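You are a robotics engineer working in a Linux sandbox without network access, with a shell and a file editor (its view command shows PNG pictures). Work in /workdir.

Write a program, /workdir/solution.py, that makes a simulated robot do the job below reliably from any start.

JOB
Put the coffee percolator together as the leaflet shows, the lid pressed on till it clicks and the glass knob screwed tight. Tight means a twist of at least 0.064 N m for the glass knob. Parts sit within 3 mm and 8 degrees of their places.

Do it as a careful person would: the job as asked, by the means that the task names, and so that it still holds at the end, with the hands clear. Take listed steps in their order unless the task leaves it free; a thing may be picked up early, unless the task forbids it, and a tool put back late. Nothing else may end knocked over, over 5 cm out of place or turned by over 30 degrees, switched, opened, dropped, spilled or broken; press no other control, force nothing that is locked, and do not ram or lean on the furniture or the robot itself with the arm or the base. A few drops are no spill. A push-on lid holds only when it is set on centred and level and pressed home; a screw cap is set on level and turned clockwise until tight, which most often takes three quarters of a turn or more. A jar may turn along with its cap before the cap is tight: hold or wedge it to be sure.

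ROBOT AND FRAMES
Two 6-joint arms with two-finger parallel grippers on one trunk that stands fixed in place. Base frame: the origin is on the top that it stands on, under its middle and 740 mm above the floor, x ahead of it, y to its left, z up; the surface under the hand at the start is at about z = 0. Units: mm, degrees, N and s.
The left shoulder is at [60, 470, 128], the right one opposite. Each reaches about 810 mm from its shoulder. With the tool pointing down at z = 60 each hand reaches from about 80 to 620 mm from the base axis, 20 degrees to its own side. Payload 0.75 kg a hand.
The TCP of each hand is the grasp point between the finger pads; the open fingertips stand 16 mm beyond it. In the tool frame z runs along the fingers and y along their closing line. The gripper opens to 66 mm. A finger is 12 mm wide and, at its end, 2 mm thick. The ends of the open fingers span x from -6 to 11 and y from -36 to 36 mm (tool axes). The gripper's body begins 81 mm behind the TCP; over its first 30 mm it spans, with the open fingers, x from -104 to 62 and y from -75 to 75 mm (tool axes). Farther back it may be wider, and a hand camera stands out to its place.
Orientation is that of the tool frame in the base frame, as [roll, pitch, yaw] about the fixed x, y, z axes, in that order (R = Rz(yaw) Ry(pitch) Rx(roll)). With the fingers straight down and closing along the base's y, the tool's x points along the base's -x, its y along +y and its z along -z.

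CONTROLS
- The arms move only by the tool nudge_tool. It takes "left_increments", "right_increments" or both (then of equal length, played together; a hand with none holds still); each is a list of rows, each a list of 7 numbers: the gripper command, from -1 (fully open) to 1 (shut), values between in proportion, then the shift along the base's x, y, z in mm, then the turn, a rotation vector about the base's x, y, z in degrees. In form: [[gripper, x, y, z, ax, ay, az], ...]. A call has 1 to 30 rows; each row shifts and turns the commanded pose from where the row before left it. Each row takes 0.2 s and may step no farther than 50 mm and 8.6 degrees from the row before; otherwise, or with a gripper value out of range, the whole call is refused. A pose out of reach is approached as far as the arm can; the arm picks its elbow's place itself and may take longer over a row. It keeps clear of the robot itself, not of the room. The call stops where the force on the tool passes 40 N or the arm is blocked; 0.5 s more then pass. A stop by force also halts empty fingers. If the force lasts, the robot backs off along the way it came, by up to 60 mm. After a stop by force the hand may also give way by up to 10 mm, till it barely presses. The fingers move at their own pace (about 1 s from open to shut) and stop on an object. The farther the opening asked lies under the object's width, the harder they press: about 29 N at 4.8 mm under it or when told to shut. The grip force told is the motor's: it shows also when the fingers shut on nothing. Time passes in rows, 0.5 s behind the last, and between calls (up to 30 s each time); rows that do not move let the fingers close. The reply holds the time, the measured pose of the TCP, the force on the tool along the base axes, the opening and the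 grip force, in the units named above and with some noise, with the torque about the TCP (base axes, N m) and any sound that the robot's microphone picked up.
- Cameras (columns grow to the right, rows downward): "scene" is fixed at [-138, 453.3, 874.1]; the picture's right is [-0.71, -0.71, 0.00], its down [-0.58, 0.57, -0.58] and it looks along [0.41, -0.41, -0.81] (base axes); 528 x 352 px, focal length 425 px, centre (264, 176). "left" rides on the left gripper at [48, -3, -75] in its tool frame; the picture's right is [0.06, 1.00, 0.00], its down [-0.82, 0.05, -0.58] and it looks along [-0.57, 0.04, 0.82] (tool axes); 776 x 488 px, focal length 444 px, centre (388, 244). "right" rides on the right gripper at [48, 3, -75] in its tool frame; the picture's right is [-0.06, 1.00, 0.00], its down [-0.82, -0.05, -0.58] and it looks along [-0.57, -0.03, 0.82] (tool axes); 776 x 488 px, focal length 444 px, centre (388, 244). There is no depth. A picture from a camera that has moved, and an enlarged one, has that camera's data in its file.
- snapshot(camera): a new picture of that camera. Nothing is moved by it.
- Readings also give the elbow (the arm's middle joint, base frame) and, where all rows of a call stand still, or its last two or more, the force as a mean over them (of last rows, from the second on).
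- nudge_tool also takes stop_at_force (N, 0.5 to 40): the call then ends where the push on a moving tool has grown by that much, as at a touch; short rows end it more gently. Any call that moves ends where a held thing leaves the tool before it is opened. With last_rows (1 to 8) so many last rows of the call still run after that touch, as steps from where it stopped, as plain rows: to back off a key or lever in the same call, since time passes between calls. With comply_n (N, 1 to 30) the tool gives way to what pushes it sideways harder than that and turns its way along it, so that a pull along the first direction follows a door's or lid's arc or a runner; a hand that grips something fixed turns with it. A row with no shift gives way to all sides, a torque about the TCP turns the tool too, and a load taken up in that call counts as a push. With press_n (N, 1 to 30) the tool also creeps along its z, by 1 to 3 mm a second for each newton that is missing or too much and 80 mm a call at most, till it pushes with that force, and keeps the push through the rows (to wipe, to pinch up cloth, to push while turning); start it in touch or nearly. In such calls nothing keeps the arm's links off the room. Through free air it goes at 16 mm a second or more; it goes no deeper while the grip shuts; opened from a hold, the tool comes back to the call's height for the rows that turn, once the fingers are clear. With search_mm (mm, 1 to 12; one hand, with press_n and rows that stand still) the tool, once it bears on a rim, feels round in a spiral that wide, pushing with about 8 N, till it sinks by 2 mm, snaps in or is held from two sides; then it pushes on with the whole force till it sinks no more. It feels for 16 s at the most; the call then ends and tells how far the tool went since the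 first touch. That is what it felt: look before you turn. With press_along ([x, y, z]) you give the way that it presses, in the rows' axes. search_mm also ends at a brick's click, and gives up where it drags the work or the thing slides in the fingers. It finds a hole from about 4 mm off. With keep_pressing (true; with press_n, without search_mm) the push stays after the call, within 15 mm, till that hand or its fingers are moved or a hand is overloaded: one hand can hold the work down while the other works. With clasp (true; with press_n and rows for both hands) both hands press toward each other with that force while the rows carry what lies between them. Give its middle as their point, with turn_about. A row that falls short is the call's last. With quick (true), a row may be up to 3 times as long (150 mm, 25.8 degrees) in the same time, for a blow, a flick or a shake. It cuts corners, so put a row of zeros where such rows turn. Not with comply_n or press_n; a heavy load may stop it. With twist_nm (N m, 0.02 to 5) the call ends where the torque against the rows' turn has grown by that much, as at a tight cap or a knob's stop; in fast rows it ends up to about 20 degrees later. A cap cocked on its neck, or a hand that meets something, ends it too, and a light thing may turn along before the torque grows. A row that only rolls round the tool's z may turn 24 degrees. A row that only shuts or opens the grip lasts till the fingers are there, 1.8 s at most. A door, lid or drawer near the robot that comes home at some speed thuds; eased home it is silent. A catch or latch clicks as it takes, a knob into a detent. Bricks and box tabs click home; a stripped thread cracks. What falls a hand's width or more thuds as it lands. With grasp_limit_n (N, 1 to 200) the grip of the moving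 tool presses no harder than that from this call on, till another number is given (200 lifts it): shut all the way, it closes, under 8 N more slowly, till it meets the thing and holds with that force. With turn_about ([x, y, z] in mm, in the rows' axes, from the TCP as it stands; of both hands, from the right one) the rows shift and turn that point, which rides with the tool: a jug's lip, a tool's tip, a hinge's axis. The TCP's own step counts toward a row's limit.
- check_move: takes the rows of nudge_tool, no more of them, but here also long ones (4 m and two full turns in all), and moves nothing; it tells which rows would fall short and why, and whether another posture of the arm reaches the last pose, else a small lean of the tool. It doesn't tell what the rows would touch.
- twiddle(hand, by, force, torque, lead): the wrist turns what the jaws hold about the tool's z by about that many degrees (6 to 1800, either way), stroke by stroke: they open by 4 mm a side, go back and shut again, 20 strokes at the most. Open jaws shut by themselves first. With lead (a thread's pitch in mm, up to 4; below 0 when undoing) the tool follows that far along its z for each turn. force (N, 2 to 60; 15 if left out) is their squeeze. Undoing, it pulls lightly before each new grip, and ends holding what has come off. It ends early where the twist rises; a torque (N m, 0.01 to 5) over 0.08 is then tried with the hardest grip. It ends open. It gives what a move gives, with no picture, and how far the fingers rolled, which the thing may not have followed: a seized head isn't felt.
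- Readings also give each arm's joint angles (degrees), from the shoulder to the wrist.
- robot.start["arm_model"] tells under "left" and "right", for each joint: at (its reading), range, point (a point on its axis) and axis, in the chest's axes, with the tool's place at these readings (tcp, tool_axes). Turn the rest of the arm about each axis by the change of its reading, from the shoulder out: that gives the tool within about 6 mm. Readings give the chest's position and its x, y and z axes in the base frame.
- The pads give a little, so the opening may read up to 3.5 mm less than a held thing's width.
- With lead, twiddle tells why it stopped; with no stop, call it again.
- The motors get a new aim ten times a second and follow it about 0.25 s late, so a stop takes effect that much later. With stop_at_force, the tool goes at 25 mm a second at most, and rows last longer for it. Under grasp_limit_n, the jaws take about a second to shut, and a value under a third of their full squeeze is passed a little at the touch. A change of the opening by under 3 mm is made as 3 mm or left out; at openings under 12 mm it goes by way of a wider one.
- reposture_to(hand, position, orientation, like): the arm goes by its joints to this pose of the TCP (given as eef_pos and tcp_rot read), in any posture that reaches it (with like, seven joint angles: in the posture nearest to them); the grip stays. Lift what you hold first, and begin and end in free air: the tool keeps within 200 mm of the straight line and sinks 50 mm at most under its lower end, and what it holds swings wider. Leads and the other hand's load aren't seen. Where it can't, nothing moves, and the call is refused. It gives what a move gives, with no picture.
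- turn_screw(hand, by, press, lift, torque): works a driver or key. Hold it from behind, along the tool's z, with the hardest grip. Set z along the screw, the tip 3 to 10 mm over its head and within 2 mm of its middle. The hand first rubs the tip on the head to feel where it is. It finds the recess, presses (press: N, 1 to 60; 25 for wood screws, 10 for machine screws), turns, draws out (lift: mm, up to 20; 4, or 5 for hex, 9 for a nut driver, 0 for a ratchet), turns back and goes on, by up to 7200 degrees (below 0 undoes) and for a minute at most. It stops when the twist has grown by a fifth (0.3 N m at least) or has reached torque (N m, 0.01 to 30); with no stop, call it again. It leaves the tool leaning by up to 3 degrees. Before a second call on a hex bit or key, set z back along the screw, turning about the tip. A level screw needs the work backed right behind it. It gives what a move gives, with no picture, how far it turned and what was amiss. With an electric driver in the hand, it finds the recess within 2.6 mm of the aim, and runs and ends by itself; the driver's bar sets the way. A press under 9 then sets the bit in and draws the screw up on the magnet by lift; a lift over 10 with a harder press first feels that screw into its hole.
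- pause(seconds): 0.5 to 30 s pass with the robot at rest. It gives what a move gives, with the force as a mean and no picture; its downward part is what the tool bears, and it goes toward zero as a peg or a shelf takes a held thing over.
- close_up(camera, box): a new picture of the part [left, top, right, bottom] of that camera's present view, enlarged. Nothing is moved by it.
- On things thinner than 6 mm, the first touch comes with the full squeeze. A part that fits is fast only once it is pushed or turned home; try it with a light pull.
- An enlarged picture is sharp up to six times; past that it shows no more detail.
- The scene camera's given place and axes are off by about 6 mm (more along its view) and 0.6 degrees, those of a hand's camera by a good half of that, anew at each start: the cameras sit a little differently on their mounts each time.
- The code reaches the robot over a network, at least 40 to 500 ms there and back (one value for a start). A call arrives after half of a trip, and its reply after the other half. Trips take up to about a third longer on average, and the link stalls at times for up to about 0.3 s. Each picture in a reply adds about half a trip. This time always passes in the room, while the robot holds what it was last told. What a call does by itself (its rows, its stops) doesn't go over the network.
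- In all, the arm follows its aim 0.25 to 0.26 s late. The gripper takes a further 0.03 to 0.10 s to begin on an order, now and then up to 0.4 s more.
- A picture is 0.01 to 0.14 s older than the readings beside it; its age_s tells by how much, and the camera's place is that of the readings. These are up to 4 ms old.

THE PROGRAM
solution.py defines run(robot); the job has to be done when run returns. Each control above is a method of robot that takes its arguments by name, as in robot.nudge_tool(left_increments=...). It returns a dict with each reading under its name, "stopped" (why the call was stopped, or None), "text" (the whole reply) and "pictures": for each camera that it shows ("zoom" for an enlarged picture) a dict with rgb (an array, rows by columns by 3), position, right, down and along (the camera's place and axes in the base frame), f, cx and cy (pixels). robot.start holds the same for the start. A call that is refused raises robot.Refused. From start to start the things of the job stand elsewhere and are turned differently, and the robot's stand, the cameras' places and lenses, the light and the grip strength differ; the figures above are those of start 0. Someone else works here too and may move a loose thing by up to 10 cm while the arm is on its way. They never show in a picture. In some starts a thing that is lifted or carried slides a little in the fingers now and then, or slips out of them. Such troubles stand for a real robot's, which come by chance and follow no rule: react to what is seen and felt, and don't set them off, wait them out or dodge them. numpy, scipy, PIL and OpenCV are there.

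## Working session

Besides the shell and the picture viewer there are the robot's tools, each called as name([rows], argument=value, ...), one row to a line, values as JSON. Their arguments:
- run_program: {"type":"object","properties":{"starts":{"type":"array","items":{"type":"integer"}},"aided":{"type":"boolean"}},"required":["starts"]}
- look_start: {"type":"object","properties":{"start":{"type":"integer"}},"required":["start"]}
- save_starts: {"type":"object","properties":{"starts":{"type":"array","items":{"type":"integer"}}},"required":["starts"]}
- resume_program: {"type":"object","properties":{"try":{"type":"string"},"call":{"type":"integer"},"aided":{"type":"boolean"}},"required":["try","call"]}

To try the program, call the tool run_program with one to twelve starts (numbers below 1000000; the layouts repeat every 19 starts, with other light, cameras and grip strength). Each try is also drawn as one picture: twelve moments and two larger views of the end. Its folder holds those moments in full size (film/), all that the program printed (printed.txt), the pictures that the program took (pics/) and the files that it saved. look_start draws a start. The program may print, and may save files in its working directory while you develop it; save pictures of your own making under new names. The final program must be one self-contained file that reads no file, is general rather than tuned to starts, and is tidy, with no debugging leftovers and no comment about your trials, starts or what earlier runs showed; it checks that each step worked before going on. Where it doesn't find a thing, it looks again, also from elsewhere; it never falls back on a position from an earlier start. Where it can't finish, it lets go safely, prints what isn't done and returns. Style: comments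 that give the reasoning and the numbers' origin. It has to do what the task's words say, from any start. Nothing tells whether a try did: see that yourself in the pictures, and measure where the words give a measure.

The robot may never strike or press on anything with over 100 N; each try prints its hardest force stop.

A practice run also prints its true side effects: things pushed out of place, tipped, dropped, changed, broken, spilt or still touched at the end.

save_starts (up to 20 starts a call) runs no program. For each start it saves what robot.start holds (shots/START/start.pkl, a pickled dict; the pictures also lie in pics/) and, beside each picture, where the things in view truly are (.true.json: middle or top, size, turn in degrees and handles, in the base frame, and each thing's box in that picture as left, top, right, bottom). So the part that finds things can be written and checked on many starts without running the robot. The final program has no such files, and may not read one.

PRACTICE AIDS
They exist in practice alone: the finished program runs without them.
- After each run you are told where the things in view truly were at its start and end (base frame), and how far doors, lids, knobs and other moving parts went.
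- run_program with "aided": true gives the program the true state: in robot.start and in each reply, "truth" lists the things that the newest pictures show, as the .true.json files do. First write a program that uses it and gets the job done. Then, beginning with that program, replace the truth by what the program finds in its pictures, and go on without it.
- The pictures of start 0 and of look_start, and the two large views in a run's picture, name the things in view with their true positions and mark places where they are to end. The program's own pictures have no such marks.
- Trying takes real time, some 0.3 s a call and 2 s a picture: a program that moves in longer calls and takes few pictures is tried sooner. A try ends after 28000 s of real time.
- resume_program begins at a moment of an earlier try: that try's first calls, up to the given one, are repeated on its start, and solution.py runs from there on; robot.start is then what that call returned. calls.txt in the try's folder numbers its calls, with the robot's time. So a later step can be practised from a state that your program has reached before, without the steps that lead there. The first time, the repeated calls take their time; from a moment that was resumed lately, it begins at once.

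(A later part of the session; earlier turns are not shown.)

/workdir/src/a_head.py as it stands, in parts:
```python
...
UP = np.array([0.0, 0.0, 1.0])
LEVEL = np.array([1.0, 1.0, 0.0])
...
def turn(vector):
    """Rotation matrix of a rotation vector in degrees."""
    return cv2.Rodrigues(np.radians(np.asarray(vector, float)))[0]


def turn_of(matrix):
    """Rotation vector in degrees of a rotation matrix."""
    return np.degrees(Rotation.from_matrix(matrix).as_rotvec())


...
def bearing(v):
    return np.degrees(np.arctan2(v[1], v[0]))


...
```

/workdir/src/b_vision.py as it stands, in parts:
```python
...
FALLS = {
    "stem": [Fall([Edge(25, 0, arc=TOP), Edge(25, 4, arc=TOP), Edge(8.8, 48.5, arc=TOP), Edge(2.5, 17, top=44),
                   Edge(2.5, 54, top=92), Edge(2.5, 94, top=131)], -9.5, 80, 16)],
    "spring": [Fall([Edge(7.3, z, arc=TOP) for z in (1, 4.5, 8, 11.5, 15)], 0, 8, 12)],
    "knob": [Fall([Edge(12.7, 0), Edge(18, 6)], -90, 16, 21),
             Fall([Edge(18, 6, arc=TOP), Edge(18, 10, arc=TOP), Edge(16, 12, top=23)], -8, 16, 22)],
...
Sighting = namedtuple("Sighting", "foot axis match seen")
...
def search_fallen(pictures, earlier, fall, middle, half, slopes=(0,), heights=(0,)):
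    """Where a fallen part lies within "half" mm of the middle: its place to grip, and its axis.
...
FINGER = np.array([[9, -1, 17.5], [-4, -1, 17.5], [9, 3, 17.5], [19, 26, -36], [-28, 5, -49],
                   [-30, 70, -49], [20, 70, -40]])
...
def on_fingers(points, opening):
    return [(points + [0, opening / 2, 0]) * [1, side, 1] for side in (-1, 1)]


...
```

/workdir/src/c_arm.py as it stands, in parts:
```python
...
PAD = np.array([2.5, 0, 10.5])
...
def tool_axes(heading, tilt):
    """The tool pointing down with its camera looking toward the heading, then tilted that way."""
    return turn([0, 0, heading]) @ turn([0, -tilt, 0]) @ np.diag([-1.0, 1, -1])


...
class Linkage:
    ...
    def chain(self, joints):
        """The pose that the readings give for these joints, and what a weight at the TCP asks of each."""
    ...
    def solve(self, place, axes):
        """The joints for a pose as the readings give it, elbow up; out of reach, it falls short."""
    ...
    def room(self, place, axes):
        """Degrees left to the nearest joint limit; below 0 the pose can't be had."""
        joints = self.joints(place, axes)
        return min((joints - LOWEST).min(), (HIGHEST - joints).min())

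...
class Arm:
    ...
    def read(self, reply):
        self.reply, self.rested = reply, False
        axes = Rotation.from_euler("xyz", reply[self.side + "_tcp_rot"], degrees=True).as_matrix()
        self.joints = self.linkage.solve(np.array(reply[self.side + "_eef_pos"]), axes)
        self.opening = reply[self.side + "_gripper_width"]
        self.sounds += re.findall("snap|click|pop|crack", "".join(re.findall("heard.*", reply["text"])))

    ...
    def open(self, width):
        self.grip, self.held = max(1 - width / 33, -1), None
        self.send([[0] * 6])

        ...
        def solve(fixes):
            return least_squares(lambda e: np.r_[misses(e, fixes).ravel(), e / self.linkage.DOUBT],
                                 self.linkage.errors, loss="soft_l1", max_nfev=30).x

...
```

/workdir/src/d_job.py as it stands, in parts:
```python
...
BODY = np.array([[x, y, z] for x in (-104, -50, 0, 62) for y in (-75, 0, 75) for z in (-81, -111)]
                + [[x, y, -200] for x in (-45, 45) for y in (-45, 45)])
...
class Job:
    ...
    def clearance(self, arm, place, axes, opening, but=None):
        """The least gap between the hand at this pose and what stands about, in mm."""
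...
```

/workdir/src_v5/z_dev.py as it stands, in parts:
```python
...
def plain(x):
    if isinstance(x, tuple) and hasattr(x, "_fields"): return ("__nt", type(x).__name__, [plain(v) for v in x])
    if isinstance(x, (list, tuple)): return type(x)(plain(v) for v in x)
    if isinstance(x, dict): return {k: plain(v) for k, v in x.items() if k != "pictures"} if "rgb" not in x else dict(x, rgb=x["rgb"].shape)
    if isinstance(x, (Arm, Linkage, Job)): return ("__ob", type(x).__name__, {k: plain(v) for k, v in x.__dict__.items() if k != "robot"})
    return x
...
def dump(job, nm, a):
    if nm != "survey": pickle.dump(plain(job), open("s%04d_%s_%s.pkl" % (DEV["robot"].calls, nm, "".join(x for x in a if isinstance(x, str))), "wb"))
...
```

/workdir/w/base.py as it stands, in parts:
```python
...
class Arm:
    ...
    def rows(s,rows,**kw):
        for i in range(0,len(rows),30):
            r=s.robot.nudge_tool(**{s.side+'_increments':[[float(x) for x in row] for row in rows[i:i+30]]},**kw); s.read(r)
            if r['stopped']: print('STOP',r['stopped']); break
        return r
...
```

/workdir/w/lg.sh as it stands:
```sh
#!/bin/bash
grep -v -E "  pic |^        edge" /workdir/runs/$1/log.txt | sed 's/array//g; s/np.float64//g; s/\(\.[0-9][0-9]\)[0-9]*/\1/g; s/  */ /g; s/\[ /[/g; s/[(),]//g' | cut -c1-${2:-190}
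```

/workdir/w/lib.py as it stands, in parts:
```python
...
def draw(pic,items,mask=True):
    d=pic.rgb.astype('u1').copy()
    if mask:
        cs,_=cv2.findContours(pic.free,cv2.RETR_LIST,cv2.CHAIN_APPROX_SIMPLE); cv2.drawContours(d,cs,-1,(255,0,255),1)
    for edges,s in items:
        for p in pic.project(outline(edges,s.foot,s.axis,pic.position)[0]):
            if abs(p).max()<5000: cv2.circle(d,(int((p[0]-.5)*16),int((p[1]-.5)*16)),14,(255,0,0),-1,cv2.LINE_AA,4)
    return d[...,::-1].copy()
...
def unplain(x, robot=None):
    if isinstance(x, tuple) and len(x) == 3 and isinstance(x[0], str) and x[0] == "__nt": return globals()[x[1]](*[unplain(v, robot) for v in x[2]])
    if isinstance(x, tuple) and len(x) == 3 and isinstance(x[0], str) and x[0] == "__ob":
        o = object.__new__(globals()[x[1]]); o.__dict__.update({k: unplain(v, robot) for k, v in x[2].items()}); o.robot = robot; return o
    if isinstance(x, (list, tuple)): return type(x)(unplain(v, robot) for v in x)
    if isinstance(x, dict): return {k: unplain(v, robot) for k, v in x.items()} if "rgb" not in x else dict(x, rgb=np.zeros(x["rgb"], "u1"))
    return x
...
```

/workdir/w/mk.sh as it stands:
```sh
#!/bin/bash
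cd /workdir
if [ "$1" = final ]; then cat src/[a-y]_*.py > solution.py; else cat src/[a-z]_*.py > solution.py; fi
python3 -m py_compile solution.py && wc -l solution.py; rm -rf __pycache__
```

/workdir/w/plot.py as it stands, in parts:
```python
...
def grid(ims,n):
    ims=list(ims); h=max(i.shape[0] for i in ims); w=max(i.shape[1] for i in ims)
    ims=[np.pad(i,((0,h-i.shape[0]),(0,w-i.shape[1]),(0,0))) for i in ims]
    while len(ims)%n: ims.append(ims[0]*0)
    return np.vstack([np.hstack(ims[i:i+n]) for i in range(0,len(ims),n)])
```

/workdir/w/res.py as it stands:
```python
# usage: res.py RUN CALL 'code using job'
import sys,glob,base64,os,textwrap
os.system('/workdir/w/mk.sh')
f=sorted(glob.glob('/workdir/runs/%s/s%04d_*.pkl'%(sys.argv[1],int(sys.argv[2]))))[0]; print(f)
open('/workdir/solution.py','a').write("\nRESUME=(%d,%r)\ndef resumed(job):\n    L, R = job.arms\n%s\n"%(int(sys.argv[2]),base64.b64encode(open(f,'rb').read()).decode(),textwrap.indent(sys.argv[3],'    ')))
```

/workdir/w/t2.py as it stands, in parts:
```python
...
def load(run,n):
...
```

```bash
cd /workdir; for s in 0 2 3 4 5 6; do echo "=== $s"; w/lg.sh 029_start$s 260 | grep -v -E "^(cal|votes (pot|lid|spreader|basket|filter)| heading| sight stem)" ; done
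```

```text
=== 0
== survey call 0 t 0.0 0.0 cpu 0
votes stem [[344.0 202.0 5.0] 5.13 6]
votes knob [[172.0 -335.0 3.0] 3.71 6 [443.0 212.0 6.0] 0.16 1]
votes spring [[289.0 214.0 5.0] 4.85 5 [460.0 -95.0 5.0] 0.3 1]
 sight spring [288.55 214.33 5. ] [-0.08 0.19 -0. ] [0. -0.] 0.94 pad [286.4 217.13 167.27] w 65.9
 overturn 10.32 11.55 35.0 49.99 0.57
 at [-0.95 -0.63 0.56] [-66.68 6.2 135.08 57.11 38.07 70.63]
 width 13.3
 at [-0.6 0.43 -0.25] [-20.47 13.25 132.97 -68.38 54.67 138.98]
 width 28.9
 sight knob [171.6  -335.34 -0.29] [0.06 -0.44 -5.29] [-0.02 0.12] 1.0 pad [170. -336.5 172.07] w 65.9
 overturn 28.75 29.21 50.0 42.0 -0.76
 at [0.2 -0.25 0.42] [12.74 7.9 142.04 31.22 72.49 -158.12]
 width 32.8
 at [-0.34 -0.27 -0.45] [15.67 1.75 143.87 28.98 67.9 26.26]
 width 57.7
 overturn 28.50 28.47 30.00 55.0 0.49
 at [-0.5 -0.74 -0.69] [85.46 -11.28 152.23 -32.95 55.94 -44.43]
 width 31.2
 at [-1.57 1.34 5.47] [10.72 11.17 140.58 32.59 77.45 -161.46]
 >> 151 nudge_tool stopped in row 1 right hand: the force on the tool passed its limit at 41 N the readings are from after the stop; the commanded pose is now the measured one stopped in row 1 right hand: the force on the tool passed its limit at 41 N the read
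 width 53.4
== pick stem call 156 t 283.8 421.4 cpu 49
TRUTH [{'name': 'coil spring' 'centre': [294.0 215.0 12.0] 'size': [15.0 15.0 16.0] 'yaw': 166.0 'tilt': 90 'foot_top_z': [2.0 22.0]}]
TRUTH [{'name': 'glass knob' 'centre': [174.0 -339.0 16.0] 'size': [36.0 36.0 32.0] 'yaw': 31.0 'tilt': 99 'foot_top_z': [-10.0 43.0]}]
TRUTH [{'name': 'pump stem' 'centre': [349.0 189.0 73.0] 'size': [50.0 50.0 135.0] 'yaw': -90.0 'tilt': 0 'foot_top_z': [5.0 140.0]}]
end cpu 51
=== 2
== survey call 0 t 0.0 0.0 cpu 0
votes stem [[388.0 173.0 6.0] 2.84 4]
votes knob [[220.0 -340.0 5.0] 3.38 5]
votes spring [[245.0 173.0 5.0] 4.91 5 [528.0 -140.0 5.0] 0.25 1]
 sight spring [244.64 172.98 5.01] [-0.43 -0.5  0.01] [-0. 0.] 0.92 pad [242.22 174.89 167.47] w 66.1
 overturn 33.47 33.23 35.0 50.0 0.57
 at [-1.03 -0.35 0.12] [-76.57 9.39 129.84 50.39 45. 63.21]
 width 13.9
 at [-0.35 -0.43 0.47] [-83.25 18.34 122.85 55.33 64.35 -137.11]
 width 28.8
 sight knob [220.58 -340.47 4.62] [0.7  -0.15 -0.38] [-0.11 0.12] 1.0 pad [217.13 -341.29 171.39] w 66.1
 overturn 34.20 33.28 35.0 56.99 0.57
 at [-0.6 -0.68 0.08] [5.74 -4.9 147.78 35.83 57.77 45.61]
 width 33.3
 at [-0.36 0.46 0.08] [-5.23 10.12 144.2 43.54 72.1 -153.34]
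 width 58.3
 overturn 17.87 29.89 25.0 59.99 0.42
 at [-0.74 -0.58 -0.01] [63.02 -5.29 142.64 -25.76 58.01 -37.7 ]
 width 32.9
 at [-0.19 -0.67 0.11] [-6.55 12.15 143.93 44.03 73.22 -154.85]
 width 58.0
== pick stem call 150 t 285.2 415.1 cpu 47
TRUTH [{'name': 'coil spring' 'centre': [250.0 171.0 12.0] 'size': [15.0 15.0 16.0] 'yaw': 104.0 'tilt': 90 'foot_top_z': [2.0 22.0]}]
TRUTH [{'name': 'glass knob' 'centre': [218.0 -344.0 21.0] 'size': [36.0 36.0 32.0] 'yaw': 23.0 'tilt': 180 'foot_top_z': [5.0 37.0]}]
TRUTH [{'name': 'pump stem' 'centre': [410.0 176.0 73.0] 'size': [50.0 50.0 135.0] 'yaw': -104.0 'tilt': 0 'foot_top_z': [5.0 140.0]}]
end cpu 50
=== 3
== survey call 0 t 0.0 0.0 cpu 0
votes stem [[286.0 200.0 5.0] 5.87 7 [271.0 -11.0 5.0] 0.19 1 [511.0 296.0 5.0] 0.15 1]
votes knob [[153.0 -337.0 3.0] 2.96 5]
votes spring [[140.0 189.0 5.0] 4.85 5 [416.0 47.0 5.0] 0.4 2 [458.0 103.0 5.0] 0.3 1]
 sight spring [139.89 189.17 5. ] [0.27 -0.21 0. ] [0. 0.] 0.98 pad [139.79 191.37 169.08] w 65.9
 overturn 27.58 22.11 35.0 50.0 0.57
 at [-0.34 -0.26 0.38] [-100.23 -2.03 146.6 62.79 38.33 62.18]
 width 12.9
 at [-0.13 0.04 -0.22] [-105.35 18.44 124.01 46.73 74.15 -146.17]
 width 29.1
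 sight knob [152.76 -338.44 -0.45] [-0.57 -1.39 -5.45] [0.59 0.33] 0.99 pad [149.91 -340.69 172.08] w 65.9
 overturn 16.06 14.92 40.0 52.00 0.64
 at [0.46 -0.53 0.7 ] [15.4 -0.84 144.96 33.08 71.04 26.84]
 width 31.2
 at [0.62 -0.23 1.41] [18.29 9.99 136.38 29.81 83.27 -161.68]
 width 58.0
== pick stem call 131 t 293.7 368.4 cpu 48
TRUTH [{'name': 'coil spring' 'centre': [132.0 196.0 12.0] 'size': [15.0 15.0 16.0] 'yaw': -74.0 'tilt': 90 'foot_top_z': [2.0 22.0]}]
TRUTH [{'name': 'glass knob' 'centre': [153.0 -325.0 16.0] 'size': [36.0 36.0 32.0] 'yaw': -121.0 'tilt': 99 'foot_top_z': [-11.0 43.0]}]
TRUTH [{'name': 'pump stem' 'centre': [283.0 197.0 73.0] 'size': [50.0 50.0 135.0] 'yaw': -81.0 'tilt': 0 'foot_top_z': [5.0 140.0]}]
end cpu 50
=== 4
== survey call 0 t 0.0 0.0 cpu 0
votes stem [[380.0 212.0 5.0] 3.65 5]
votes knob [[232.0 -335.0 4.0] 2.74 6]
votes spring [[247.0 220.0 5.0] 4.66 5]
 sight spring [246.64 220.01 5. ] [-0.  0.18 0. ] [0. -0.] 0.86 pad [245.03 220.41 168.26] w 66.0
 overturn 33.14 31.12 35.0 50.00 0.57
 at [-0.58 -0.31 -0.11] [-75.06 3.57 138.92 57.26 42.78 60.71]
 width 13.9
 at [0.13 -0.71 -0.51] [-81.19 18.25 123.58 51.34 70.88 -143.28]
 width 28.8
 sight knob [233.52 -333.61 1.04] [1.09 1.14 -3.96] [-1.05 -7.71] 0.97 pad [229.61 -335.58 170.82] w 66.0
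 overturn 34.80 33.61 35.0 57.00 0.57
 at [0.56 0.32 0.37] [16.01 6.07 133.07 23.95 68.43 32.56]
 width 33.0
 at [-1.36 -0.46 1.06] [3.33 15.68 133.31 36.95 79.26 -154.54]
 width 57.6
 overturn 17.54 30.58 25.00 59.99 0.42
 at [-0.77 -0.51 -0.75] [62.59 -5.95 143.52 -31.62 54.02 -51.04]
 width 0.0
 at [4.47 6.41 5.1 ] [9.05 21.39 124.61 31.94 86.98 -158.26]
 width 57.4
== pick stem call 159 t 312.3 458.6 cpu 48
TRUTH [{'name': 'coil spring' 'centre': [249.0 223.0 12.0] 'size': [15.0 15.0 16.0] 'yaw': -61.0 'tilt': 90 'foot_top_z': [2.0 22.0]}]
TRUTH [{'name': 'glass knob' 'centre': [203.0 -397.0 17.0] 'size': [36.0 36.0 32.0] 'yaw': 174.0 'tilt': 140 'foot_top_z': [-11.0 45.0]}]
TRUTH [{'name': 'pump stem' 'centre': [381.0 203.0 73.0] 'size': [50.0 50.0 135.0] 'yaw': -102.0 'tilt': 0 'foot_top_z': [5.0 140.0]}]
end cpu 50
=== 5
== survey call 0 t 0.0 0.0 cpu 0
votes stem [[283.0 142.0 5.0] 5.98 7 [417.0 177.0 5.0] 0.15 1]
votes knob [[118.0 -326.0 5.0] 3.96 5 [405.0 166.0 5.0] 0.14 1]
votes spring [[160.0 141.0 5.0] 5.0 5 [459.0 147.0 5.0] 0.21 1]
 sight spring [159.9  140.77 5. ] [0.33 -0.27 -0. ] [0. 0.] 0.93 pad [158.46 144.37 167.84] w 66.1
 overturn 27.48 19.70 35.0 50.0 0.57
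 at [-0.67 1.14 -0.55] [-91.94 4.31 137.99 59.31 33.57 69.87]
 width 13.0
 at [-0.06 -0.81 0.39] [-100.77 18. 124.14 55.74 63.12 -136.16]
 width 29.0
 sight knob [118.1  -326.04 4.04] [-0.19 -0.32 -0.96] [-0.05 -0.28] 1.0 pad [115.9 -326.9 171.91] w 66.1
 overturn 10.23 7.18 40.0 52.0 0.64
 >> 116 nudge_tool None right hand out of reach approached as far as the arm can: row 5 row 5: the arm would meet the robot's body; short by 5.0 mm and 0.0 degrees
 >> 117 nudge_tool None right hand out of reach approached as far as the arm can: row 3 row 3: the arm would meet the robot's body; short by 4.0 mm and 0.0 degrees
 >> 118 nudge_tool None right hand out of reach approached as far as the arm can: row 4 row 4: the arm would meet the robot's body; short by 5.0 mm and 0.0 degrees
 >> 119 nudge_tool None right hand out of reach approached as far as the arm can: row 4 row 4: the arm would meet the robot's body; short by 5.0 mm and 0.0 degrees
 >> 120 nudge_tool None right hand out of reach approached as far as the arm can: row 4 row 4: the arm would meet the robot's body; short by 3.0 mm and 0.0 degrees
 >> 121 nudge_tool None right hand out of reach approached as far as the arm can: row 5 row 5: the arm would meet the robot's body; short by 3.0 mm and 0.0 degrees
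 at [2.66 -5.1 28.85] [105.07 -8.23 146.74 -27.29 74.89 -26.88]
 width 0.0
 >> 127 nudge_tool None right hand out of reach approached as far as the arm can: row 15 row 15: the arm would meet the robot's body; short by 5.0 mm and 0.0 degrees
 >> 134 nudge_tool None right hand out of reach approached as far as the arm can: row 5 row 5: the arm would meet the robot's body; short by 5.0 mm and 1.0 degrees
 >> 135 nudge_tool None right hand out of reach approached as far as the arm can: row 2 row 2: the arm would meet the robot's body; short by 4.0 mm and 1.0 degrees
 >> 136 nudge_tool None right hand out of reach approached as far as the arm can: row 1 row 1: the arm would meet the robot's body; short by 3.0 mm and 0.0 degrees
 >> 137 nudge_tool None right hand out of reach approached as far as the arm can: row 1 row 1: the arm would meet the robot's body; short by 4.0 mm and 0.0 degrees
 >> 138 nudge_tool None right hand out of reach approached as far as the arm can: row 1 row 1: the arm would meet the robot's body; short by 4.0 mm and 0.0 degrees
 >> 139 nudge_tool None right hand out of reach approached as far as the arm can: row 1 row 1: the arm would meet the robot's body; short by 3.0 mm and 0.0 degrees
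 >> 140 nudge_tool None right hand out of reach approached as far as the arm can: row 1 row 1: the arm would meet the robot's body; short by 3.0 mm and 0.0 degrees
 at [-32.82 -25.96 52.85] [16.23 -4.47 149.61 31.02 89.85 -152.85]
 width 55.6
 overturn 10.23 8.14 40.0 45.0 0.64
 >> 148 nudge_tool None right hand out of reach approached as far as the arm can: row 13 row 13: the arm would meet the robot's body; short by 12.0 mm and 1.0 degrees
 >> 151 nudge_tool None right hand out of reach approached as far as the arm can: row 1 row 1: the arm would meet the robot's body; short by 4.0 mm and 1.0 degrees
 >> 152 nudge_tool None right hand out of reach approached as far as the arm can: row 4 row 4: the arm would meet the robot's body; short by 7.0 mm and 0.0 degrees
 >> 155 nudge_tool None right hand out of reach approached as far as the arm can: row 2 row 2: the arm would meet the robot's body; short by 5.0 mm and 0.0 degrees
 >> 156 nudge_tool None right hand out of reach approached as far as the arm can: row 1 row 1: the arm would meet the robot's body; short by 4.0 mm and 1.0 degrees
 >> 157 nudge_tool None right hand out of reach approached as far as the arm can: row 1 row 1: the arm would meet the robot's body; short by 5.0 mm and 1.0 degrees
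 at [2.4 -7.03 32.52] [105.08 -10.38 147.26 -27.02 75.18 -26.63]
 width 0.0
 >> 165 nudge_tool stopped in row 8 right hand: the force on the tool passed its limit at 49 N the readings are from after the stop; the commanded pose is now the measured one stopped in row 8 right hand: the force on the tool passed its limit at 49 N the read
topple knob the right arm was stopped: stopped in row 8 right hand: the force on the tool passed its limit at 49 N the readings are from after the stop; the commanded pose is now the measured one
== pick stem call 165 t 323.1 463.6 cpu 48
TRUTH [{'name': 'coil spring' 'centre': [160.0 140.0 12.0] 'size': [15.0 15.0 16.0] 'yaw': -91.0 'tilt': 90 'foot_top_z': [2.0 22.0]}]
TRUTH [{'name': 'pump stem' 'centre': [291.0 134.0 73.0] 'size': [50.0 50.0 135.0] 'yaw': -90.0 'tilt': 0 'foot_top_z': [5.0 140.0]}]
end cpu 51
=== 6
== survey call 0 t 0.0 0.0 cpu 0
votes stem [[337.0 225.0 6.0] 4.32 5 [8.0 -0.0 6.0] 0.26 2]
votes knob [[189.0 -315.0 5.0] 3.07 5]
votes spring [[155.0 314.0 5.0] 4.51 5 [472.0 -113.0 5.0] 0.29 1 [534.0 -135.0 5.0] 0.2 1]
 sight spring [155.91 314.25 5. ] [0.75 0.01 -0. ] [-0. -0.] 0.88 pad [152.28 314.67 170.53] w 66.0
 overturn 26.49 24.84 40.0 45.0 0.64
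 at [-0.1 -0.09 -1. ] [-96.04 1.03 146.68 35.57 64.25 31.17]
 width 13.0
 at [-0.66 -0.61 0.56] [-98.38 2.17 145.6 37.03 69.24 -151.21]
 width 29.0
 sight knob [189.36 -315.19 4.88] [0.42 0.03 -0.12] [-0.08 0.11] 1.0 pad [186.27 -317.19 171.84] w 66.0
 overturn 23.24 25.31 35.0 57.00 0.57
 at [-1.14 -0.77 1.9 ] [14.43 -8.4 151.43 41.12 58.16 45.1 ]
 width 32.9
 at [0.13 -0.15 0.12] [7.24 10.89 141.93 42.81 76.99 -157.59]
 width 57.9
 overturn 21.11 22.00 25.00 59.99 0.42
 >> 143 nudge_tool stopped in row 2 right hand: the force on the tool passed its limit at 44 N the readings are from after the stop; the commanded pose is now the measured one stopped in row 2 right hand: the force on the tool passed its limit at 44 N the read
topple knob the right arm was stopped: stopped in row 2 right hand: the force on the tool passed its limit at 44 N the readings are from after the stop; the commanded pose is now the measured one
== pick stem call 143 t 300.7 407.3 cpu 47
TRUTH [{'name': 'coil spring' 'centre': [148.0 313.0 12.0] 'size': [15.0 15.0 16.0] 'yaw': -60.0 'tilt': 90 'foot_top_z': [2.0 22.0]}]
TRUTH [{'name': 'pump stem' 'centre': [345.0 230.0 73.0] 'size': [50.0 50.0 135.0] 'yaw': -83.0 'tilt': 0 'foot_top_z': [5.0 140.0]}]
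end cpu 49
```

```bash
cd /workdir; grep -l "robot's body" runs/0[12]*/log.txt; cat > w/t17.py <<'EOF'
exec(open('/workdir/w/lib.py').read())
def unpack(d):
    p=object.__new__(Picture); p.__dict__.update(d); p.rgb=p.rgb.astype(np.float32); return p
def show(pic,fall,s):
    return draw(pic,[(fall.edges,Sighting(s.foot-fall.hold*s.axis,s.axis,0,0))])
def data(run):
    o=pickle.load(open('runs/%s/fall.pkl'%run,'rb'))
    for k in ('first','now','close'): o[k]={n:[unpack(d) for d in v] for n,v in o[k].items()}
    return o
if __name__=='__main__':
  tiles=[]
  for run in sorted(glob.glob('runs/'+sys.argv[1])):
    o=data(run[5:])
    for name in sys.argv[2:]:
        if name not in o['arm']: continue
        side=o['arm'][name]
        for k,fall in enumerate(FALLS[name]):
            t=time.time()
            s=search_fallen(o['now'][side],o['first'][side],fall,o['home'][name],150)
            t1=time.time()
            f=search_fallen(o['close'][name],[],fall,o['truth'][name],25,(0,),range(-6,9,2))
            print(run[5:],name,k,'coarse',s.foot-o['truth'][name],round(bearing(s.axis)),'%.2f'%s.match,'| fine',f.foot-o['truth'][name],round(bearing(f.axis)),'%.2f'%f.match,'%.0f %.0fs'%(t1-t,time.time()-t1))
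            tiles+=[cv2.resize(show(p,fall,f),None,fx=.5,fy=.5,interpolation=cv2.INTER_AREA) for p in o['close'][name]]
  cv2.imwrite('w/a.png',grid(tiles,4))
EOF
python3 w/t17.py '029_*' spring
```

```text
runs/025_start39/log.txt
runs/025_start45/log.txt
runs/029_start5/log.txt
029_start0 spring 0 coarse [34.62 -5.86  0.  ] 161 0.39 | fine [ 0. 23.  4.] -92 0.24 1 0s
029_start2 spring 0 coarse [119.07   6.48   0.  ] 0 0.67 | fine [-25. -25.   4.] -92 0.33 1 0s
029_start3 spring 0 coarse [138.62  12.38   0.  ] -17 0.39 | fine [-20. -25.   8.] -92 0.28 1 0s
029_start4 spring 0 coarse [115.64  -2.17   0.  ] -17 0.40 | fine [-4. 10.  2.] 107 0.18 1 0s
029_start5 spring 0 coarse [107.57  11.04   0.  ] -28 0.35 | fine [ 3. 12. -2.] -103 0.18 1 0s
029_start6 spring 0 coarse [157.15 -79.76   0.  ] 75 0.24 | fine [-25. -24.   4.] -178 0.17 1 0s
```

View /workdir/w/a.png

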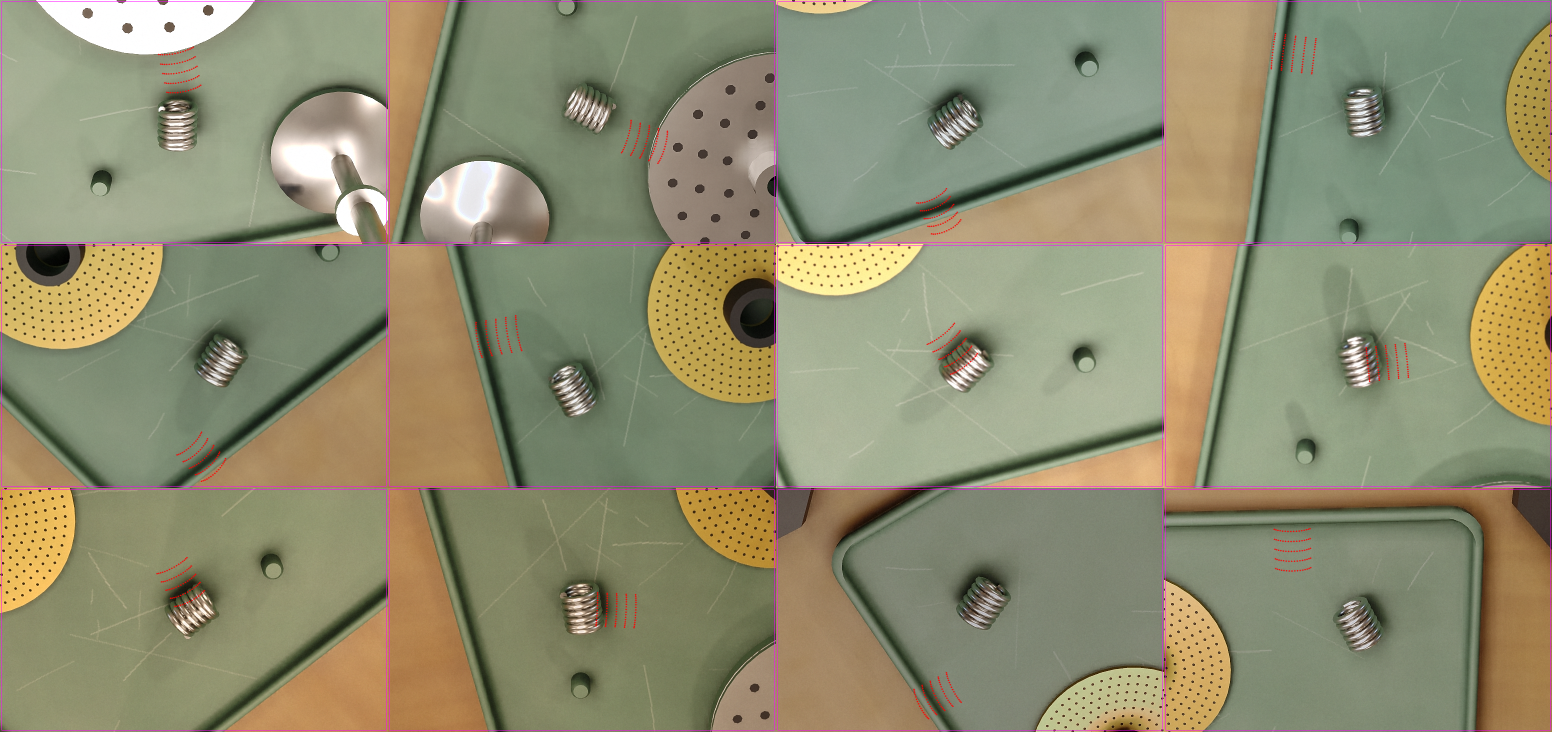

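```bash
cd /workdir; for r in 025_start39 025_start45; do w/lg.sh $r 230 | grep -B8 -A8 "robot's body" | head -50; echo; done
```

```text
 pot [223.81 -26.88 0.4 ] tip [0.94 -0.18 140. ]
 sight lid [223.8  -26.84 127.94] [-0.  0.04 0.04] [-0.04 -0.19] 0.98 pad [212.58 -56.86 243.87] w 65.9
 lid seated [-0.  0.04 0.04] 0.19 0.97 ['snap'] False
== pick knob call 369 t 627.8 693.5 cpu 55
 heading -15 21.60
 sight knob [184.82 -388.28 -0.21] [-0.08 -1.82 -3.54] [-0.23 0.11] 0.94 pad [183.7 -388.02 166.13] w 65.9
 heading -15 25.22
 sight knob [185.46 -388.43 -0.32] [0.63 -0.16 -0.11] [0.12 0.35] 0.95 pad [178.79 -391.34 56.14] w 65.9
 >> 379 nudge_tool None right hand out of reach approached as far as the arm can: row 5 row 5: the arm would meet the robot's body; short by 4.0 mm and 0.0 degrees
 sight knob [185.64 -388.57 -0.57] [0.19 -0.14 -0.25] [0.21 0.21] 0.95 pad [180.56 -390.2 20.08] w 57.9
== put knob call 395 t 627.8 728.4 cpu 55
 sight knob [224.04 -26.7  169.99] [-0.09 -0.12 0.06] [0.78 0.87] 0.97 pad [226.57 -23.82 189.4 ] w 32.0
 knob line [223.09 -27.83 1. ] [0.95 1.13 -2.02]
 sight knob [223.19 -27.12 165.49] [0.04 0.16 0.02] [-0.13 -0.14] 0.98 pad [225.4 -24.58 184.98] w 32.0
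 knob line [222.89 -27.61 0.92] [0.29 0.49 -0.43]
 knob entered [0.21 -0.27 0.94] [0.4 -2.5 -0.7]
 sight knob [223.25 -27.79 158.64] [0.14 0.09 -0.23] [-0.24 -0.17] 0.95 pad [225.46 -25.12 178.18] w 32.0

 pot [217.03 -38.7 0.36] tip [-0.35 1.14 140.01]
 sight spring [216.76 -37.68 55.36] [-0.27 1.03 0. ] [-0. 0.] 0.58 pad [206.4 -14.68 217.22] w 65.7
 spring seated [-0.27 1.03 0. ] 0.00 0.57 [] False
== pick basket call 179 t 370.6 193.5 cpu 50
 heading -165 34.67
 sight basket [182.18 -232.01 4.28] [-0.05 -0.38 -0.39] [-0.01 -0.12] 1.0 pad [180.61 -236.12 163.6 ] w 66.0
 heading -165 39.65
 sight basket [183.09 -232.22 4.37] [0.91 -0.21 0.08] [-0.05 -0.27] 1.0 pad [184.32 -237.55 70.86] w 66.0
 >> 194 nudge_tool None right hand out of reach approached as far as the arm can: row 2 row 2: the arm would meet the robot's body; short by 4.0 mm and 2.0 degrees
 >> 195 nudge_tool None right hand out of reach approached as far as the arm can: row 2 row 2: the arm would meet the robot's body; short by 3.0 mm and 2.0 degrees
 sight basket [185.96 -235.77 4.81] [2.86 -3.56 0.44] [0.74 -0.4 ] 0.66 pad [188.97 -241.07 36.75] w 39.6
 >> 205 nudge_tool stopped in row 9 right hand: the held thing left the tool; the commanded pose is now the measured one stopped in row 9 right hand: the held thing left the tool; the commanded pose is now the measured one
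!! pick basket the right arm was stopped: stopped in row 9 right hand: the held thing left the tool; the commanded pose is now the measured one
== recover basket call 205 t 370.6 406.7 cpu 50
== refind basket call 208 t 370.6 411.2 cpu 50
votes pot [[217.0 -39.0 0.0] 2.92 4]
votes basket [[186.0 -224.0 5.0] 4.1 6 [269.0 184.0 5.0] 0.17 1]
== pick basket call 240 t 370.6 477.1 cpu 53
```

```bash
cd /workdir; grep -n -E "^ *(19[0-9]|20[0-5])\b" runs/025_start45/calls.txt | cut -c1-330; grep -n -B12 -A12 ">> 194" runs/025_start45/log.txt | cut -c1-200
```

```text
190:190 389.5 s nudge_tool
191:191 390.5 s nudge_tool
192:192 391.6 s nudge_tool
193:193 392.8 s nudge_tool
194:194 393.9 s nudge_tool
195:195 394.9 s nudge_tool
196:196 396.1 s pause
197:197 396.3 s close_up
198:198 397.5 s nudge_tool
199:199 398.5 s nudge_tool
200:200 399.6 s nudge_tool
201:201 400.6 s nudge_tool
202:202 401.6 s nudge_tool
203:203 402.7 s nudge_tool
204:204 403.9 s nudge_tool
205:205 406.7 s nudge_tool
95-== inspect spring call 172 t 352.7 193.5 cpu 50
96-    pot [217.03 -38.7    0.36] tip [ -0.35   1.14 140.01]
97-      pic 19 l inspect spring 1.00/1.00 1.00/1.00
98-    sight spring (array([216.76, -37.68,  55.36]), array([-0.27,  1.03,  0.  ]), array([-0.,  0.]), 0.58) pad [206.4  -14.68 217.22] w 65.7
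99-    spring seated (array([-0.27,  1.03,  0.  ]), np.float64(0.000692710256836484), np.float64(0.5751056141567168)) [] False
100-      pic 20 l inspect spring 0.58/1.00
101-== pick basket call 179 t 370.6 193.5 cpu 50
102-    heading -165 34.67966726007655
103-    sight basket (array([ 182.18, -232.01,    4.28]), array([-0.05, -0.38, -0.39]), array([-0.01, -0.12]), 1.0) pad [ 180.61 -236.12  163.6 ] w 66.0
104-    heading -165 39.653479029815735
105-      pic 21 r pick basket 1.00/1.00
106-    sight basket (array([ 183.09, -232.22,    4.37]), array([ 0.91, -0.21,  0.08]), array([-0.05, -0.27]), 1.0) pad [ 184.32 -237.55   70.86] w 66.0
107:  >> 194 nudge_tool None right hand out of reach, approached as far as the arm can: row 2 (row 2: the arm would meet the robot's body; short by 4.0 mm and 2.0 degrees)
108-  >> 195 nudge_tool None right hand out of reach, approached as far as the arm can: row 2 (row 2: the arm would meet the robot's body; short by 3.0 mm and 2.0 degrees)
109-      pic 22 r pick basket 1.00/0.84
110-    sight basket (array([ 185.96, -235.77,    4.81]), array([ 2.86, -3.56,  0.44]), array([ 0.74, -0.4 ]), 0.66) pad [ 188.97 -241.07   36.75] w 39.6
111-  >> 205 nudge_tool stopped in row 9 (right hand): the held thing left the tool; the commanded pose is now the measured one stopped in row 9 (right hand): the held thing left the tool; the command
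112-      pic 23 r pick basket 0.66/0.53
113-!!  pick basket the right arm was stopped: stopped in row 9 (right hand): the held thing left the tool; the commanded pose is now the measured one
114-== recover basket call 205 t 370.6 406.7 cpu 50
115-== refind basket call 208 t 370.6 411.2 cpu 50
116-votes pot [([217.0, -39.0, 0.0], 2.92, 4)]
117-votes basket [([186.0, -224.0, 5.0], 4.1, 6), ([269.0, 184.0, 5.0], 0.17, 1)]
118-== pick basket call 240 t 370.6 477.1 cpu 53
119-    heading -120 33.998248614317994
```

```bash
cd /workdir; cat > w/cm.txt <<'EOF'
out = []
A = R; rng = np.random.default_rng(1); n = 0
while n < 500:
    dist, way, aside, tilt = rng.uniform(120, 330), rng.uniform(15, 105), rng.uniform(-180, 180), rng.choice([0, -16, -24, -28, -28, -45, 45])
    c = A.linkage.shoulder * LEVEL + turn([0, 0, way]) @ [dist, 0, 15]
    axes = tool_axes(way + aside, tilt)
    if min(A.linkage.room(c + h * UP - axes @ PAD, axes) for h in (0, 160)) < 0: continue
    n += 1
    top = A.linkage.solve(c + 160 * UP - axes @ PAD, axes)
    p0, a0, _ = A.linkage.chain(A.aim); rows = []
    for s in np.linspace(0, 1, 9)[1:]:
        p, a, _ = A.linkage.chain(A.aim + s * (top - A.aim)); rows.append([-1, *(p - p0), *turn_of(a @ a0.T)]); p0, a0 = p, a
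    rows += [[-1, 0, 0, -10, 0, 0, 0]] * 16
    try: t = job.robot.r.check_move(right_increments=[[float(v) for v in r] for r in rows])["text"]
    except Exception as e: t = "ERR " + str(e)
    out.append((c, axes, dist, way, aside, tilt, t))
pickle.dump((out, plain(job)), open("cm.pkl", "wb"))
EOF
python3 w/res.py 025_start45 179 "$(cat w/cm.txt)"
```

```text
1472 solution.py
/workdir/runs/025_start45/s0179_pick_basket.pkl
```

resume_program(try="025_start45", call=179)

```text
start 45: the program ran to its end; ended at 439 s after 500 calls; force stops 0; side effects: none; picture: runs/030_start45/film.png
truly, at the start (base frame, mm): percolator pot middle [208.0, -52.0, 68.0], turned -91.0 degrees; pump stem middle [330.0, 152.0, 73.0], turned -89.0 degrees; coil spring middle [162.0, 263.0, 13.0], turned -174.0 degrees; coffee basket middle [172.0, -238.0, 26.0], turned -90.0 degrees; mesh filter middle [167.0, 174.0, 13.0], turned -18.0 degrees; water spreader middle [278.0, 238.0, 15.0], turned -89.0 degrees; percolator lid middle [320.0, -254.0, 21.0], turned 2.0 degrees; glass knob middle [302.0, -388.0, 16.0], turned -109.0 degrees; pump tray middle [244.0, 200.0, 7.0], turned -89.0 degrees; percolator leaflet middle [530.0, -60.0, 133.0], turned -95.0 degrees; basket tray middle [245.0, -270.0, 6.0], turned -90.0 degrees
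truly, at the end (base frame, mm): percolator pot middle [208.0, -52.0, 68.0], turned -91.0 degrees; pump stem middle [208.0, -45.0, 72.0], turned 111.0 degrees; coffee basket middle [172.0, -238.0, 26.0], turned -90.0 degrees; mesh filter middle [167.0, 174.0, 13.0], turned -18.0 degrees; water spreader middle [278.0, 238.0, 15.0], turned -89.0 degrees; percolator lid middle [320.0, -254.0, 21.0], turned 2.0 degrees; glass knob middle [302.0, -388.0, 16.0], turned -109.0 degrees; pump tray middle [244.0, 200.0, 7.0], turned -89.0 degrees; basket tray middle [245.0, -270.0, 6.0], turned -90.0 degrees
```

```bash
cd /workdir; cat > w/t18.py <<'EOF'
exec(open('/workdir/w/lib.py').read())
out,job=pickle.load(open('runs/030_start45/cm.pkl','rb')); job=unplain(job)
bad=[o for o in out if 'body' in o[-1]]; print(len(bad)); print(out[0][-1]); print(bad[0][-1]); print(bad[1][-1])
for o in sorted(bad,key=lambda o:(o[5],o[2])):
    rows=[int(x) for x in re.findall(r'row (\d+)',o[-1])]
    print('tilt %d dist %.0f way %.0f aside %.0f'%(o[5],o[2],o[3],o[4]),'first row',min(rows),'z',175-10*(min(rows)-8), 'gap %.0f'%job.clearance(job.arms[1],o[0]+max(0,160-10*(min(rows)-8))*UP-o[1]@PAD,o[1],66,None) if 0 else '')
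EOF
python3 w/t18.py | cut -c1-700 | head -120
```

```text
120
every row is in reach
right hand would fall short: row 22, 23, 24 (row 22: the arm would meet the robot's body; short by 4.0 mm and 0.0 degrees; no clear posture reaches the last pose from here; it does with the tool turned by [-15.0, -4.0, 0.0] degrees about the base axes)
right hand would fall short: row 21, 22, 23, 24 (row 21: the arm would meet the robot's body; short by 11.0 mm and 0.0 degrees; no clear posture reaches the last pose from here; it does with the tool turned by [-9.0, 11.0, -6.0] degrees about the base axes)
tilt -45 dist 121 way 74 aside -120 first row 14 z 115 
tilt -45 dist 123 way 42 aside 91 first row 18 z 75 
tilt -45 dist 128 way 23 aside -104 first row 18 z 75 
tilt -45 dist 130 way 101 aside -105 first row 17 z 85 
tilt -45 dist 131 way 89 aside 113 first row 17 z 85 
tilt -45 dist 132 way 85 aside 99 first row 18 z 75 
tilt -45 dist 134 way 30 aside -80 first row 18 z 75 
tilt -45 dist 140 way 102 aside 91 first row 17 z 85 
tilt -45 dist 148 way 86 aside 63 first row 20 z 55 
tilt -45 dist 152 way 58 aside 142 first row 14 z 115 
tilt -45 dist 157 way 71 aside -109 first row 19 z 65 
tilt -45 dist 162 way 104 aside 93 first row 19 z 65 
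tilt -45 dist 176 way 41 aside -145 first row 19 z 65 
tilt -45 dist 176 way 40 aside 117 first row 20 z 55 
tilt -45 dist 191 way 87 aside -109 first row 23 z 25 
tilt -45 dist 192 way 64 aside -109 first row 23 z 25 
tilt -45 dist 208 way 41 aside -124 first row 23 z 25 
tilt -45 dist 215 way 69 aside -145 first row 19 z 65 
tilt -45 dist 222 way 89 aside -145 first row 19 z 65 
tilt -28 dist 120 way 77 aside 132 first row 15 z 105 
tilt -28 dist 127 way 88 aside 103 first row 18 z 75 
tilt -28 dist 131 way 71 aside 46 first row 18 z 75 
tilt -28 dist 131 way 91 aside 87 first row 18 z 75 
tilt -28 dist 133 way 73 aside 127 first row 17 z 85 
tilt -28 dist 136 way 82 aside 53 first row 18 z 75 
tilt -28 dist 138 way 43 aside -88 first row 18 z 75 
tilt -28 dist 142 way 18 aside 60 first row 18 z 75 
tilt -28 dist 142 way 20 aside -67 first row 18 z 75 
tilt -28 dist 142 way 79 aside -106 first row 18 z 75 
tilt -28 dist 147 way 15 aside 107 first row 19 z 65 
tilt -28 dist 147 way 34 aside 141 first row 19 z 65 
tilt -28 dist 148 way 53 aside -73 first row 18 z 75 
tilt -28 dist 148 way 58 aside -51 first row 19 z 65 
tilt -28 dist 150 way 80 aside -81 first row 21 z 45 
tilt -28 dist 151 way 35 aside 127 first row 19 z 65 
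tilt -28 dist 151 way 21 aside 65 first row 19 z 65 
tilt -28 dist 153 way 97 aside 154 first row 20 z 55 
tilt -28 dist 154 way 68 aside 156 first row 20 z 55 
tilt -28 dist 158 way 18 aside 97 first row 19 z 65 
tilt -28 dist 162 way 39 aside 138 first row 20 z 55 
tilt -28 dist 165 way 83 aside -123 first row 20 z 55 
tilt -28 dist 165 way 78 aside -133 first row 20 z 55 
tilt -28 dist 166 way 45 aside -135 first row 20 z 55 
tilt -28 dist 166 way 58 aside -93 first row 21 z 45 
tilt -28 dist 172 way 84 aside -104 first row 22 z 35 
tilt -28 dist 177 way 46 aside 178 first row 18 z 75 
tilt -28 dist 185 way 51 aside 159 first row 20 z 55 
tilt -28 dist 196 way 65 aside 153 first row 23 z 25 
tilt -28 dist 197 way 66 aside 146 first row 23 z 25 
tilt -28 dist 208 way 75 aside -157 first row 23 z 25 
tilt -28 dist 209 way 84 aside 179 first row 21 z 45 
tilt -28 dist 210 way 26 aside 168 first row 21 z 45 
tilt -28 dist 215 way 46 aside 169 first row 22 z 35 
tilt -28 dist 225 way 18 aside -143 first row 24 z 15 
tilt -28 dist 226 way 57 aside 149 first row 23 z 25 
tilt -28 dist 237 way 44 aside 174 first row 23 z 25 
tilt -28 dist 251 way 60 aside -167 first row 23 z 25 
tilt -28 dist 251 way 67 aside -154 first row 24 z 15 
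tilt -24 dist 124 way 22 aside -102 first row 18 z 75 
tilt -24 dist 124 way 41 aside 101 first row 18 z 75 
tilt -24 dist 125 way 30 aside 90 first row 18 z 75 
tilt -24 dist 126 way 65 aside -126 first row 18 z 75 
tilt -24 dist 127 way 31 aside -76 first row 18 z 75 
tilt -24 dist 132 way 66 aside -40 first row 18 z 75 
tilt -24 dist 140 way 69 aside -86 first row 18 z 75 
tilt -24 dist 145 way 97 aside -123 first row 18 z 75 
tilt -24 dist 148 way 50 aside -58 first row 18 z 75 
tilt -24 dist 150 way 49 aside 116 first row 18 z 75 
tilt -24 dist 159 way 36 aside 73 first row 20 z 55 
tilt -24 dist 159 way 69 aside -148 first row 21 z 45 
tilt -24 dist 163 way 39 aside 90 first row 21 z 45 
tilt -24 dist 165 way 31 aside -154 first row 20 z 55 
tilt -24 dist 166 way 98 aside -164 first row 19 z 65 
tilt -24 dist 167 way 101 aside -153 first row 20 z 55 
tilt -24 dist 184 way 56 aside -132 first row 22 z 35 
tilt -24 dist 186 way 67 aside 170 first row 21 z 45 
tilt -24 dist 188 way 86 aside -160 first row 21 z 45 
tilt -24 dist 193 way 32 aside 165 first row 21 z 45 
tilt -24 dist 201 way 36 aside -167 first row 22 z 35 
tilt -24 dist 220 way 38 aside 156 first row 24 z 15 
tilt -24 dist 232 way 17 aside 161 first row 24 z 15 
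tilt -16 dist 122 way 73 aside -97 first row 18 z 75 
tilt -16 dist 126 way 58 aside -151 first row 19 z 65 
tilt -16 dist 130 way 71 aside -68 first row 18 z 75 
tilt -16 dist 132 way 97 aside 42 first row 18 z 75 
tilt -16 dist 133 way 48 aside 131 first row 18 z 75 
tilt -16 dist 136 way 21 aside -148 first row 18 z 75 
tilt -16 dist 136 way 59 aside -103 first row 18 z 75 
tilt -16 dist 141 way 58 aside 50 first row 23 z 25 
tilt -16 dist 141 way 47 aside -52 first row 18 z 75 
tilt -16 dist 142 way 44 aside 94 first row 18 z 75 
tilt -16 dist 142 way 50 aside -131 first row 19 z 65 
tilt -16 dist 143 way 81 aside -57 first row 20 z 55 
tilt -16 dist 143 way 33 aside -78 first row 18 z 75 
tilt -16 dist 162 way 58 aside -57 first row 23 z 25 
tilt -16 dist 182 way 50 aside -120 first row 22 z 35 
tilt -16 dist 327 way 96 aside 12 first row 12 z 135 
tilt 0 dist 122 way 44 aside 155 first row 18 z 75 
tilt 0 dist 123 way 68 aside -105 first row 18 z 75 
tilt 0 dist 129 way 25 aside 7 first row 21 z 45 
tilt 0 dist 130 way 31 aside -111 first row 18 z 75 
tilt 0 dist 130 way 36 aside 21 first row 18 z 75 
tilt 0 dist 131 way 34 aside -130 first row 18 z 75 
tilt 0 dist 131 way 52 aside -19 first row 18 z 75 
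tilt 0 dist 133 way 69 aside -89 first row 18 z 75 
tilt 0 dist 136 way 99 aside 163 first row 23 z 25 
tilt 0 dist 142 way 47 aside -103 first row 18 z 75 
tilt 0 dist 144 way 66 aside 157 first row 22 z 35 
tilt 0 dist 145 way 34 aside -41 first row 19 z 65 
tilt 0 dist 154 way 80 aside -38 first row 23 z 25 
tilt 45 dist 123 way 72 aside -64 first row 14 z 115 
tilt 45 dist 128 way 27 aside 110 first row 18 z 75 
tilt 45 dist 146 way 81 aside -112 first row 19 z 65 
tilt 45 dist 153 way 83 aside -67 first row 19 z 65 
tilt 45 dist 169 way 51 aside -81 first row 22 z 35 
tilt 45 dist 176 way 32 aside -48 first row 20 z 55 
```

```bash
cd /workdir; cat > w/t18.py <<'EOF'
exec(open('/workdir/w/lib.py').read())
out,job=pickle.load(open('runs/030_start45/cm.pkl','rb')); job=unplain(job); sh=job.arms[1].linkage.shoulder
fingers=np.concatenate(on_fingers(FINGER[:5],66)); P=np.r_[BODY,fingers]
X=[];Y=[];M=[]
for o in out:
    rows=[int(x) for x in re.findall(r'row (\d+)',o[-1])] if 'body' in o[-1] else [99]
    if o[2]>320: continue
    for r in range(9,25):
        if r>min(rows): break
        pts=o[0]+(160-10*(r-8))*UP+(P-PAD)@o[1].T
        X.append(np.c_[np.hypot(*(pts-sh)[:,:2].T),pts[:,2]]); Y.append(r==min(rows)); M.append(o[2:6]+(175-10*(r-8),))
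X=np.array(X);Y=np.array(Y)
def gap(cs): return np.min([np.maximum(X[...,0]-r,X[...,1]-h).min(1) for r,h in cs],0)
for cs in ([(75,190),(115,25)],[(75,190),(125,70)],[(75,190),(130,70)],[(80,190),(135,75)],[(65,190),(130,75)]):
    g=gap(cs); print(cs,'bad: pct',np.percentile(g[Y],[0,10,50,90,97,100]),' good with gap<0:',(g[~Y]<0).sum(),'min',g[~Y].min().round(),'good<-10',(g[~Y]<-10).sum())
g=gap([(75,190),(130,70)])
for i in np.nonzero(Y&(g>5))[0]: print(np.round(M[i]),g[i].round())
print()
for i in np.nonzero(~Y&(g<-12))[0][:40]: print(np.round(M[i]),g[i].round())
EOF
python3 w/t18.py
```

```text
[(75, 190), (115, 25)] bad: pct [-67.64 -46.44 -12.15  10.75  16.81  20.45]  good with gap<0: 720 min -68.0 good<-10 418
[(75, 190), (125, 70)] bad: pct [-67.64 -46.44 -15.51  -4.19   2.61   9.02]  good with gap<0: 863 min -68.0 good<-10 473
[(75, 190), (130, 70)] bad: pct [-67.64 -46.44 -17.07  -4.23  -0.41   9.02]  good with gap<0: 896 min -68.0 good<-10 509
[(80, 190), (135, 75)] bad: pct [-72.64 -51.44 -22.07  -9.19  -5.41   4.02]  good with gap<0: 1092 min -73.0 good<-10 683
[(65, 190), (130, 75)] bad: pct [-63.18 -37.81 -16.18  -5.91  -1.24   8.79]  good with gap<0: 742 min -58.0 good<-10 406
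[ 182.   50. -120.  -16.   35.] 9.0

[ 227.  101. -128.  -45.   65.] -16.0
[ 227.  101. -128.  -45.   55.] -26.0
[ 227.  101. -128.  -45.   45.] -26.0
[ 227.  101. -128.  -45.   35.] -26.0
[ 227.  101. -128.  -45.   25.] -26.0
[ 227.  101. -128.  -45.   15.] -26.0
[133.  73. 127. -28. 115.] -19.0
[133.  73. 127. -28. 105.] -29.0
[133.  73. 127. -28.  95.] -39.0
[ 227.   83. -127.  -28.   25.] -14.0
[ 227.   83. -127.  -28.   15.] -23.0
[152.  58. 142. -45. 165.] -36.0
[152.  58. 142. -45. 155.] -46.0
[152.  58. 142. -45. 145.] -48.0
[152.  58. 142. -45. 135.] -48.0
[152.  58. 142. -45. 125.] -48.0
[216.  68. 122. -28.  25.] -14.0
[216.  68. 122. -28.  15.] -20.0
[186.  67. 170. -24. 135.] -15.0
[186.  67. 170. -24. 125.] -17.0
[186.  67. 170. -24. 115.] -17.0
[186.  67. 170. -24. 105.] -17.0
[186.  67. 170. -24.  95.] -26.0
[186.  67. 170. -24.  85.] -26.0
[186.  67. 170. -24.  75.] -26.0
[186.  67. 170. -24.  65.] -26.0
[186.  67. 170. -24.  55.] -26.0
[ 136.   59. -103.  -16.   85.] -17.0
[185.  51. 159. -28. 145.] -14.0
[185.  51. 159. -28. 135.] -24.0
[185.  51. 159. -28. 125.] -34.0
[185.  51. 159. -28. 115.] -39.0
[185.  51. 159. -28. 105.] -39.0
[185.  51. 159. -28.  95.] -39.0
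[185.  51. 159. -28.  85.] -48.0
[185.  51. 159. -28.  75.] -52.0
[185.  51. 159. -28.  65.] -52.0
[ 198.   58. -134.  -24.   15.] -15.0
[150.  80. -81. -28.  55.] -17.0
[ 130.   31. -111.    0.   85.] -14.0
```

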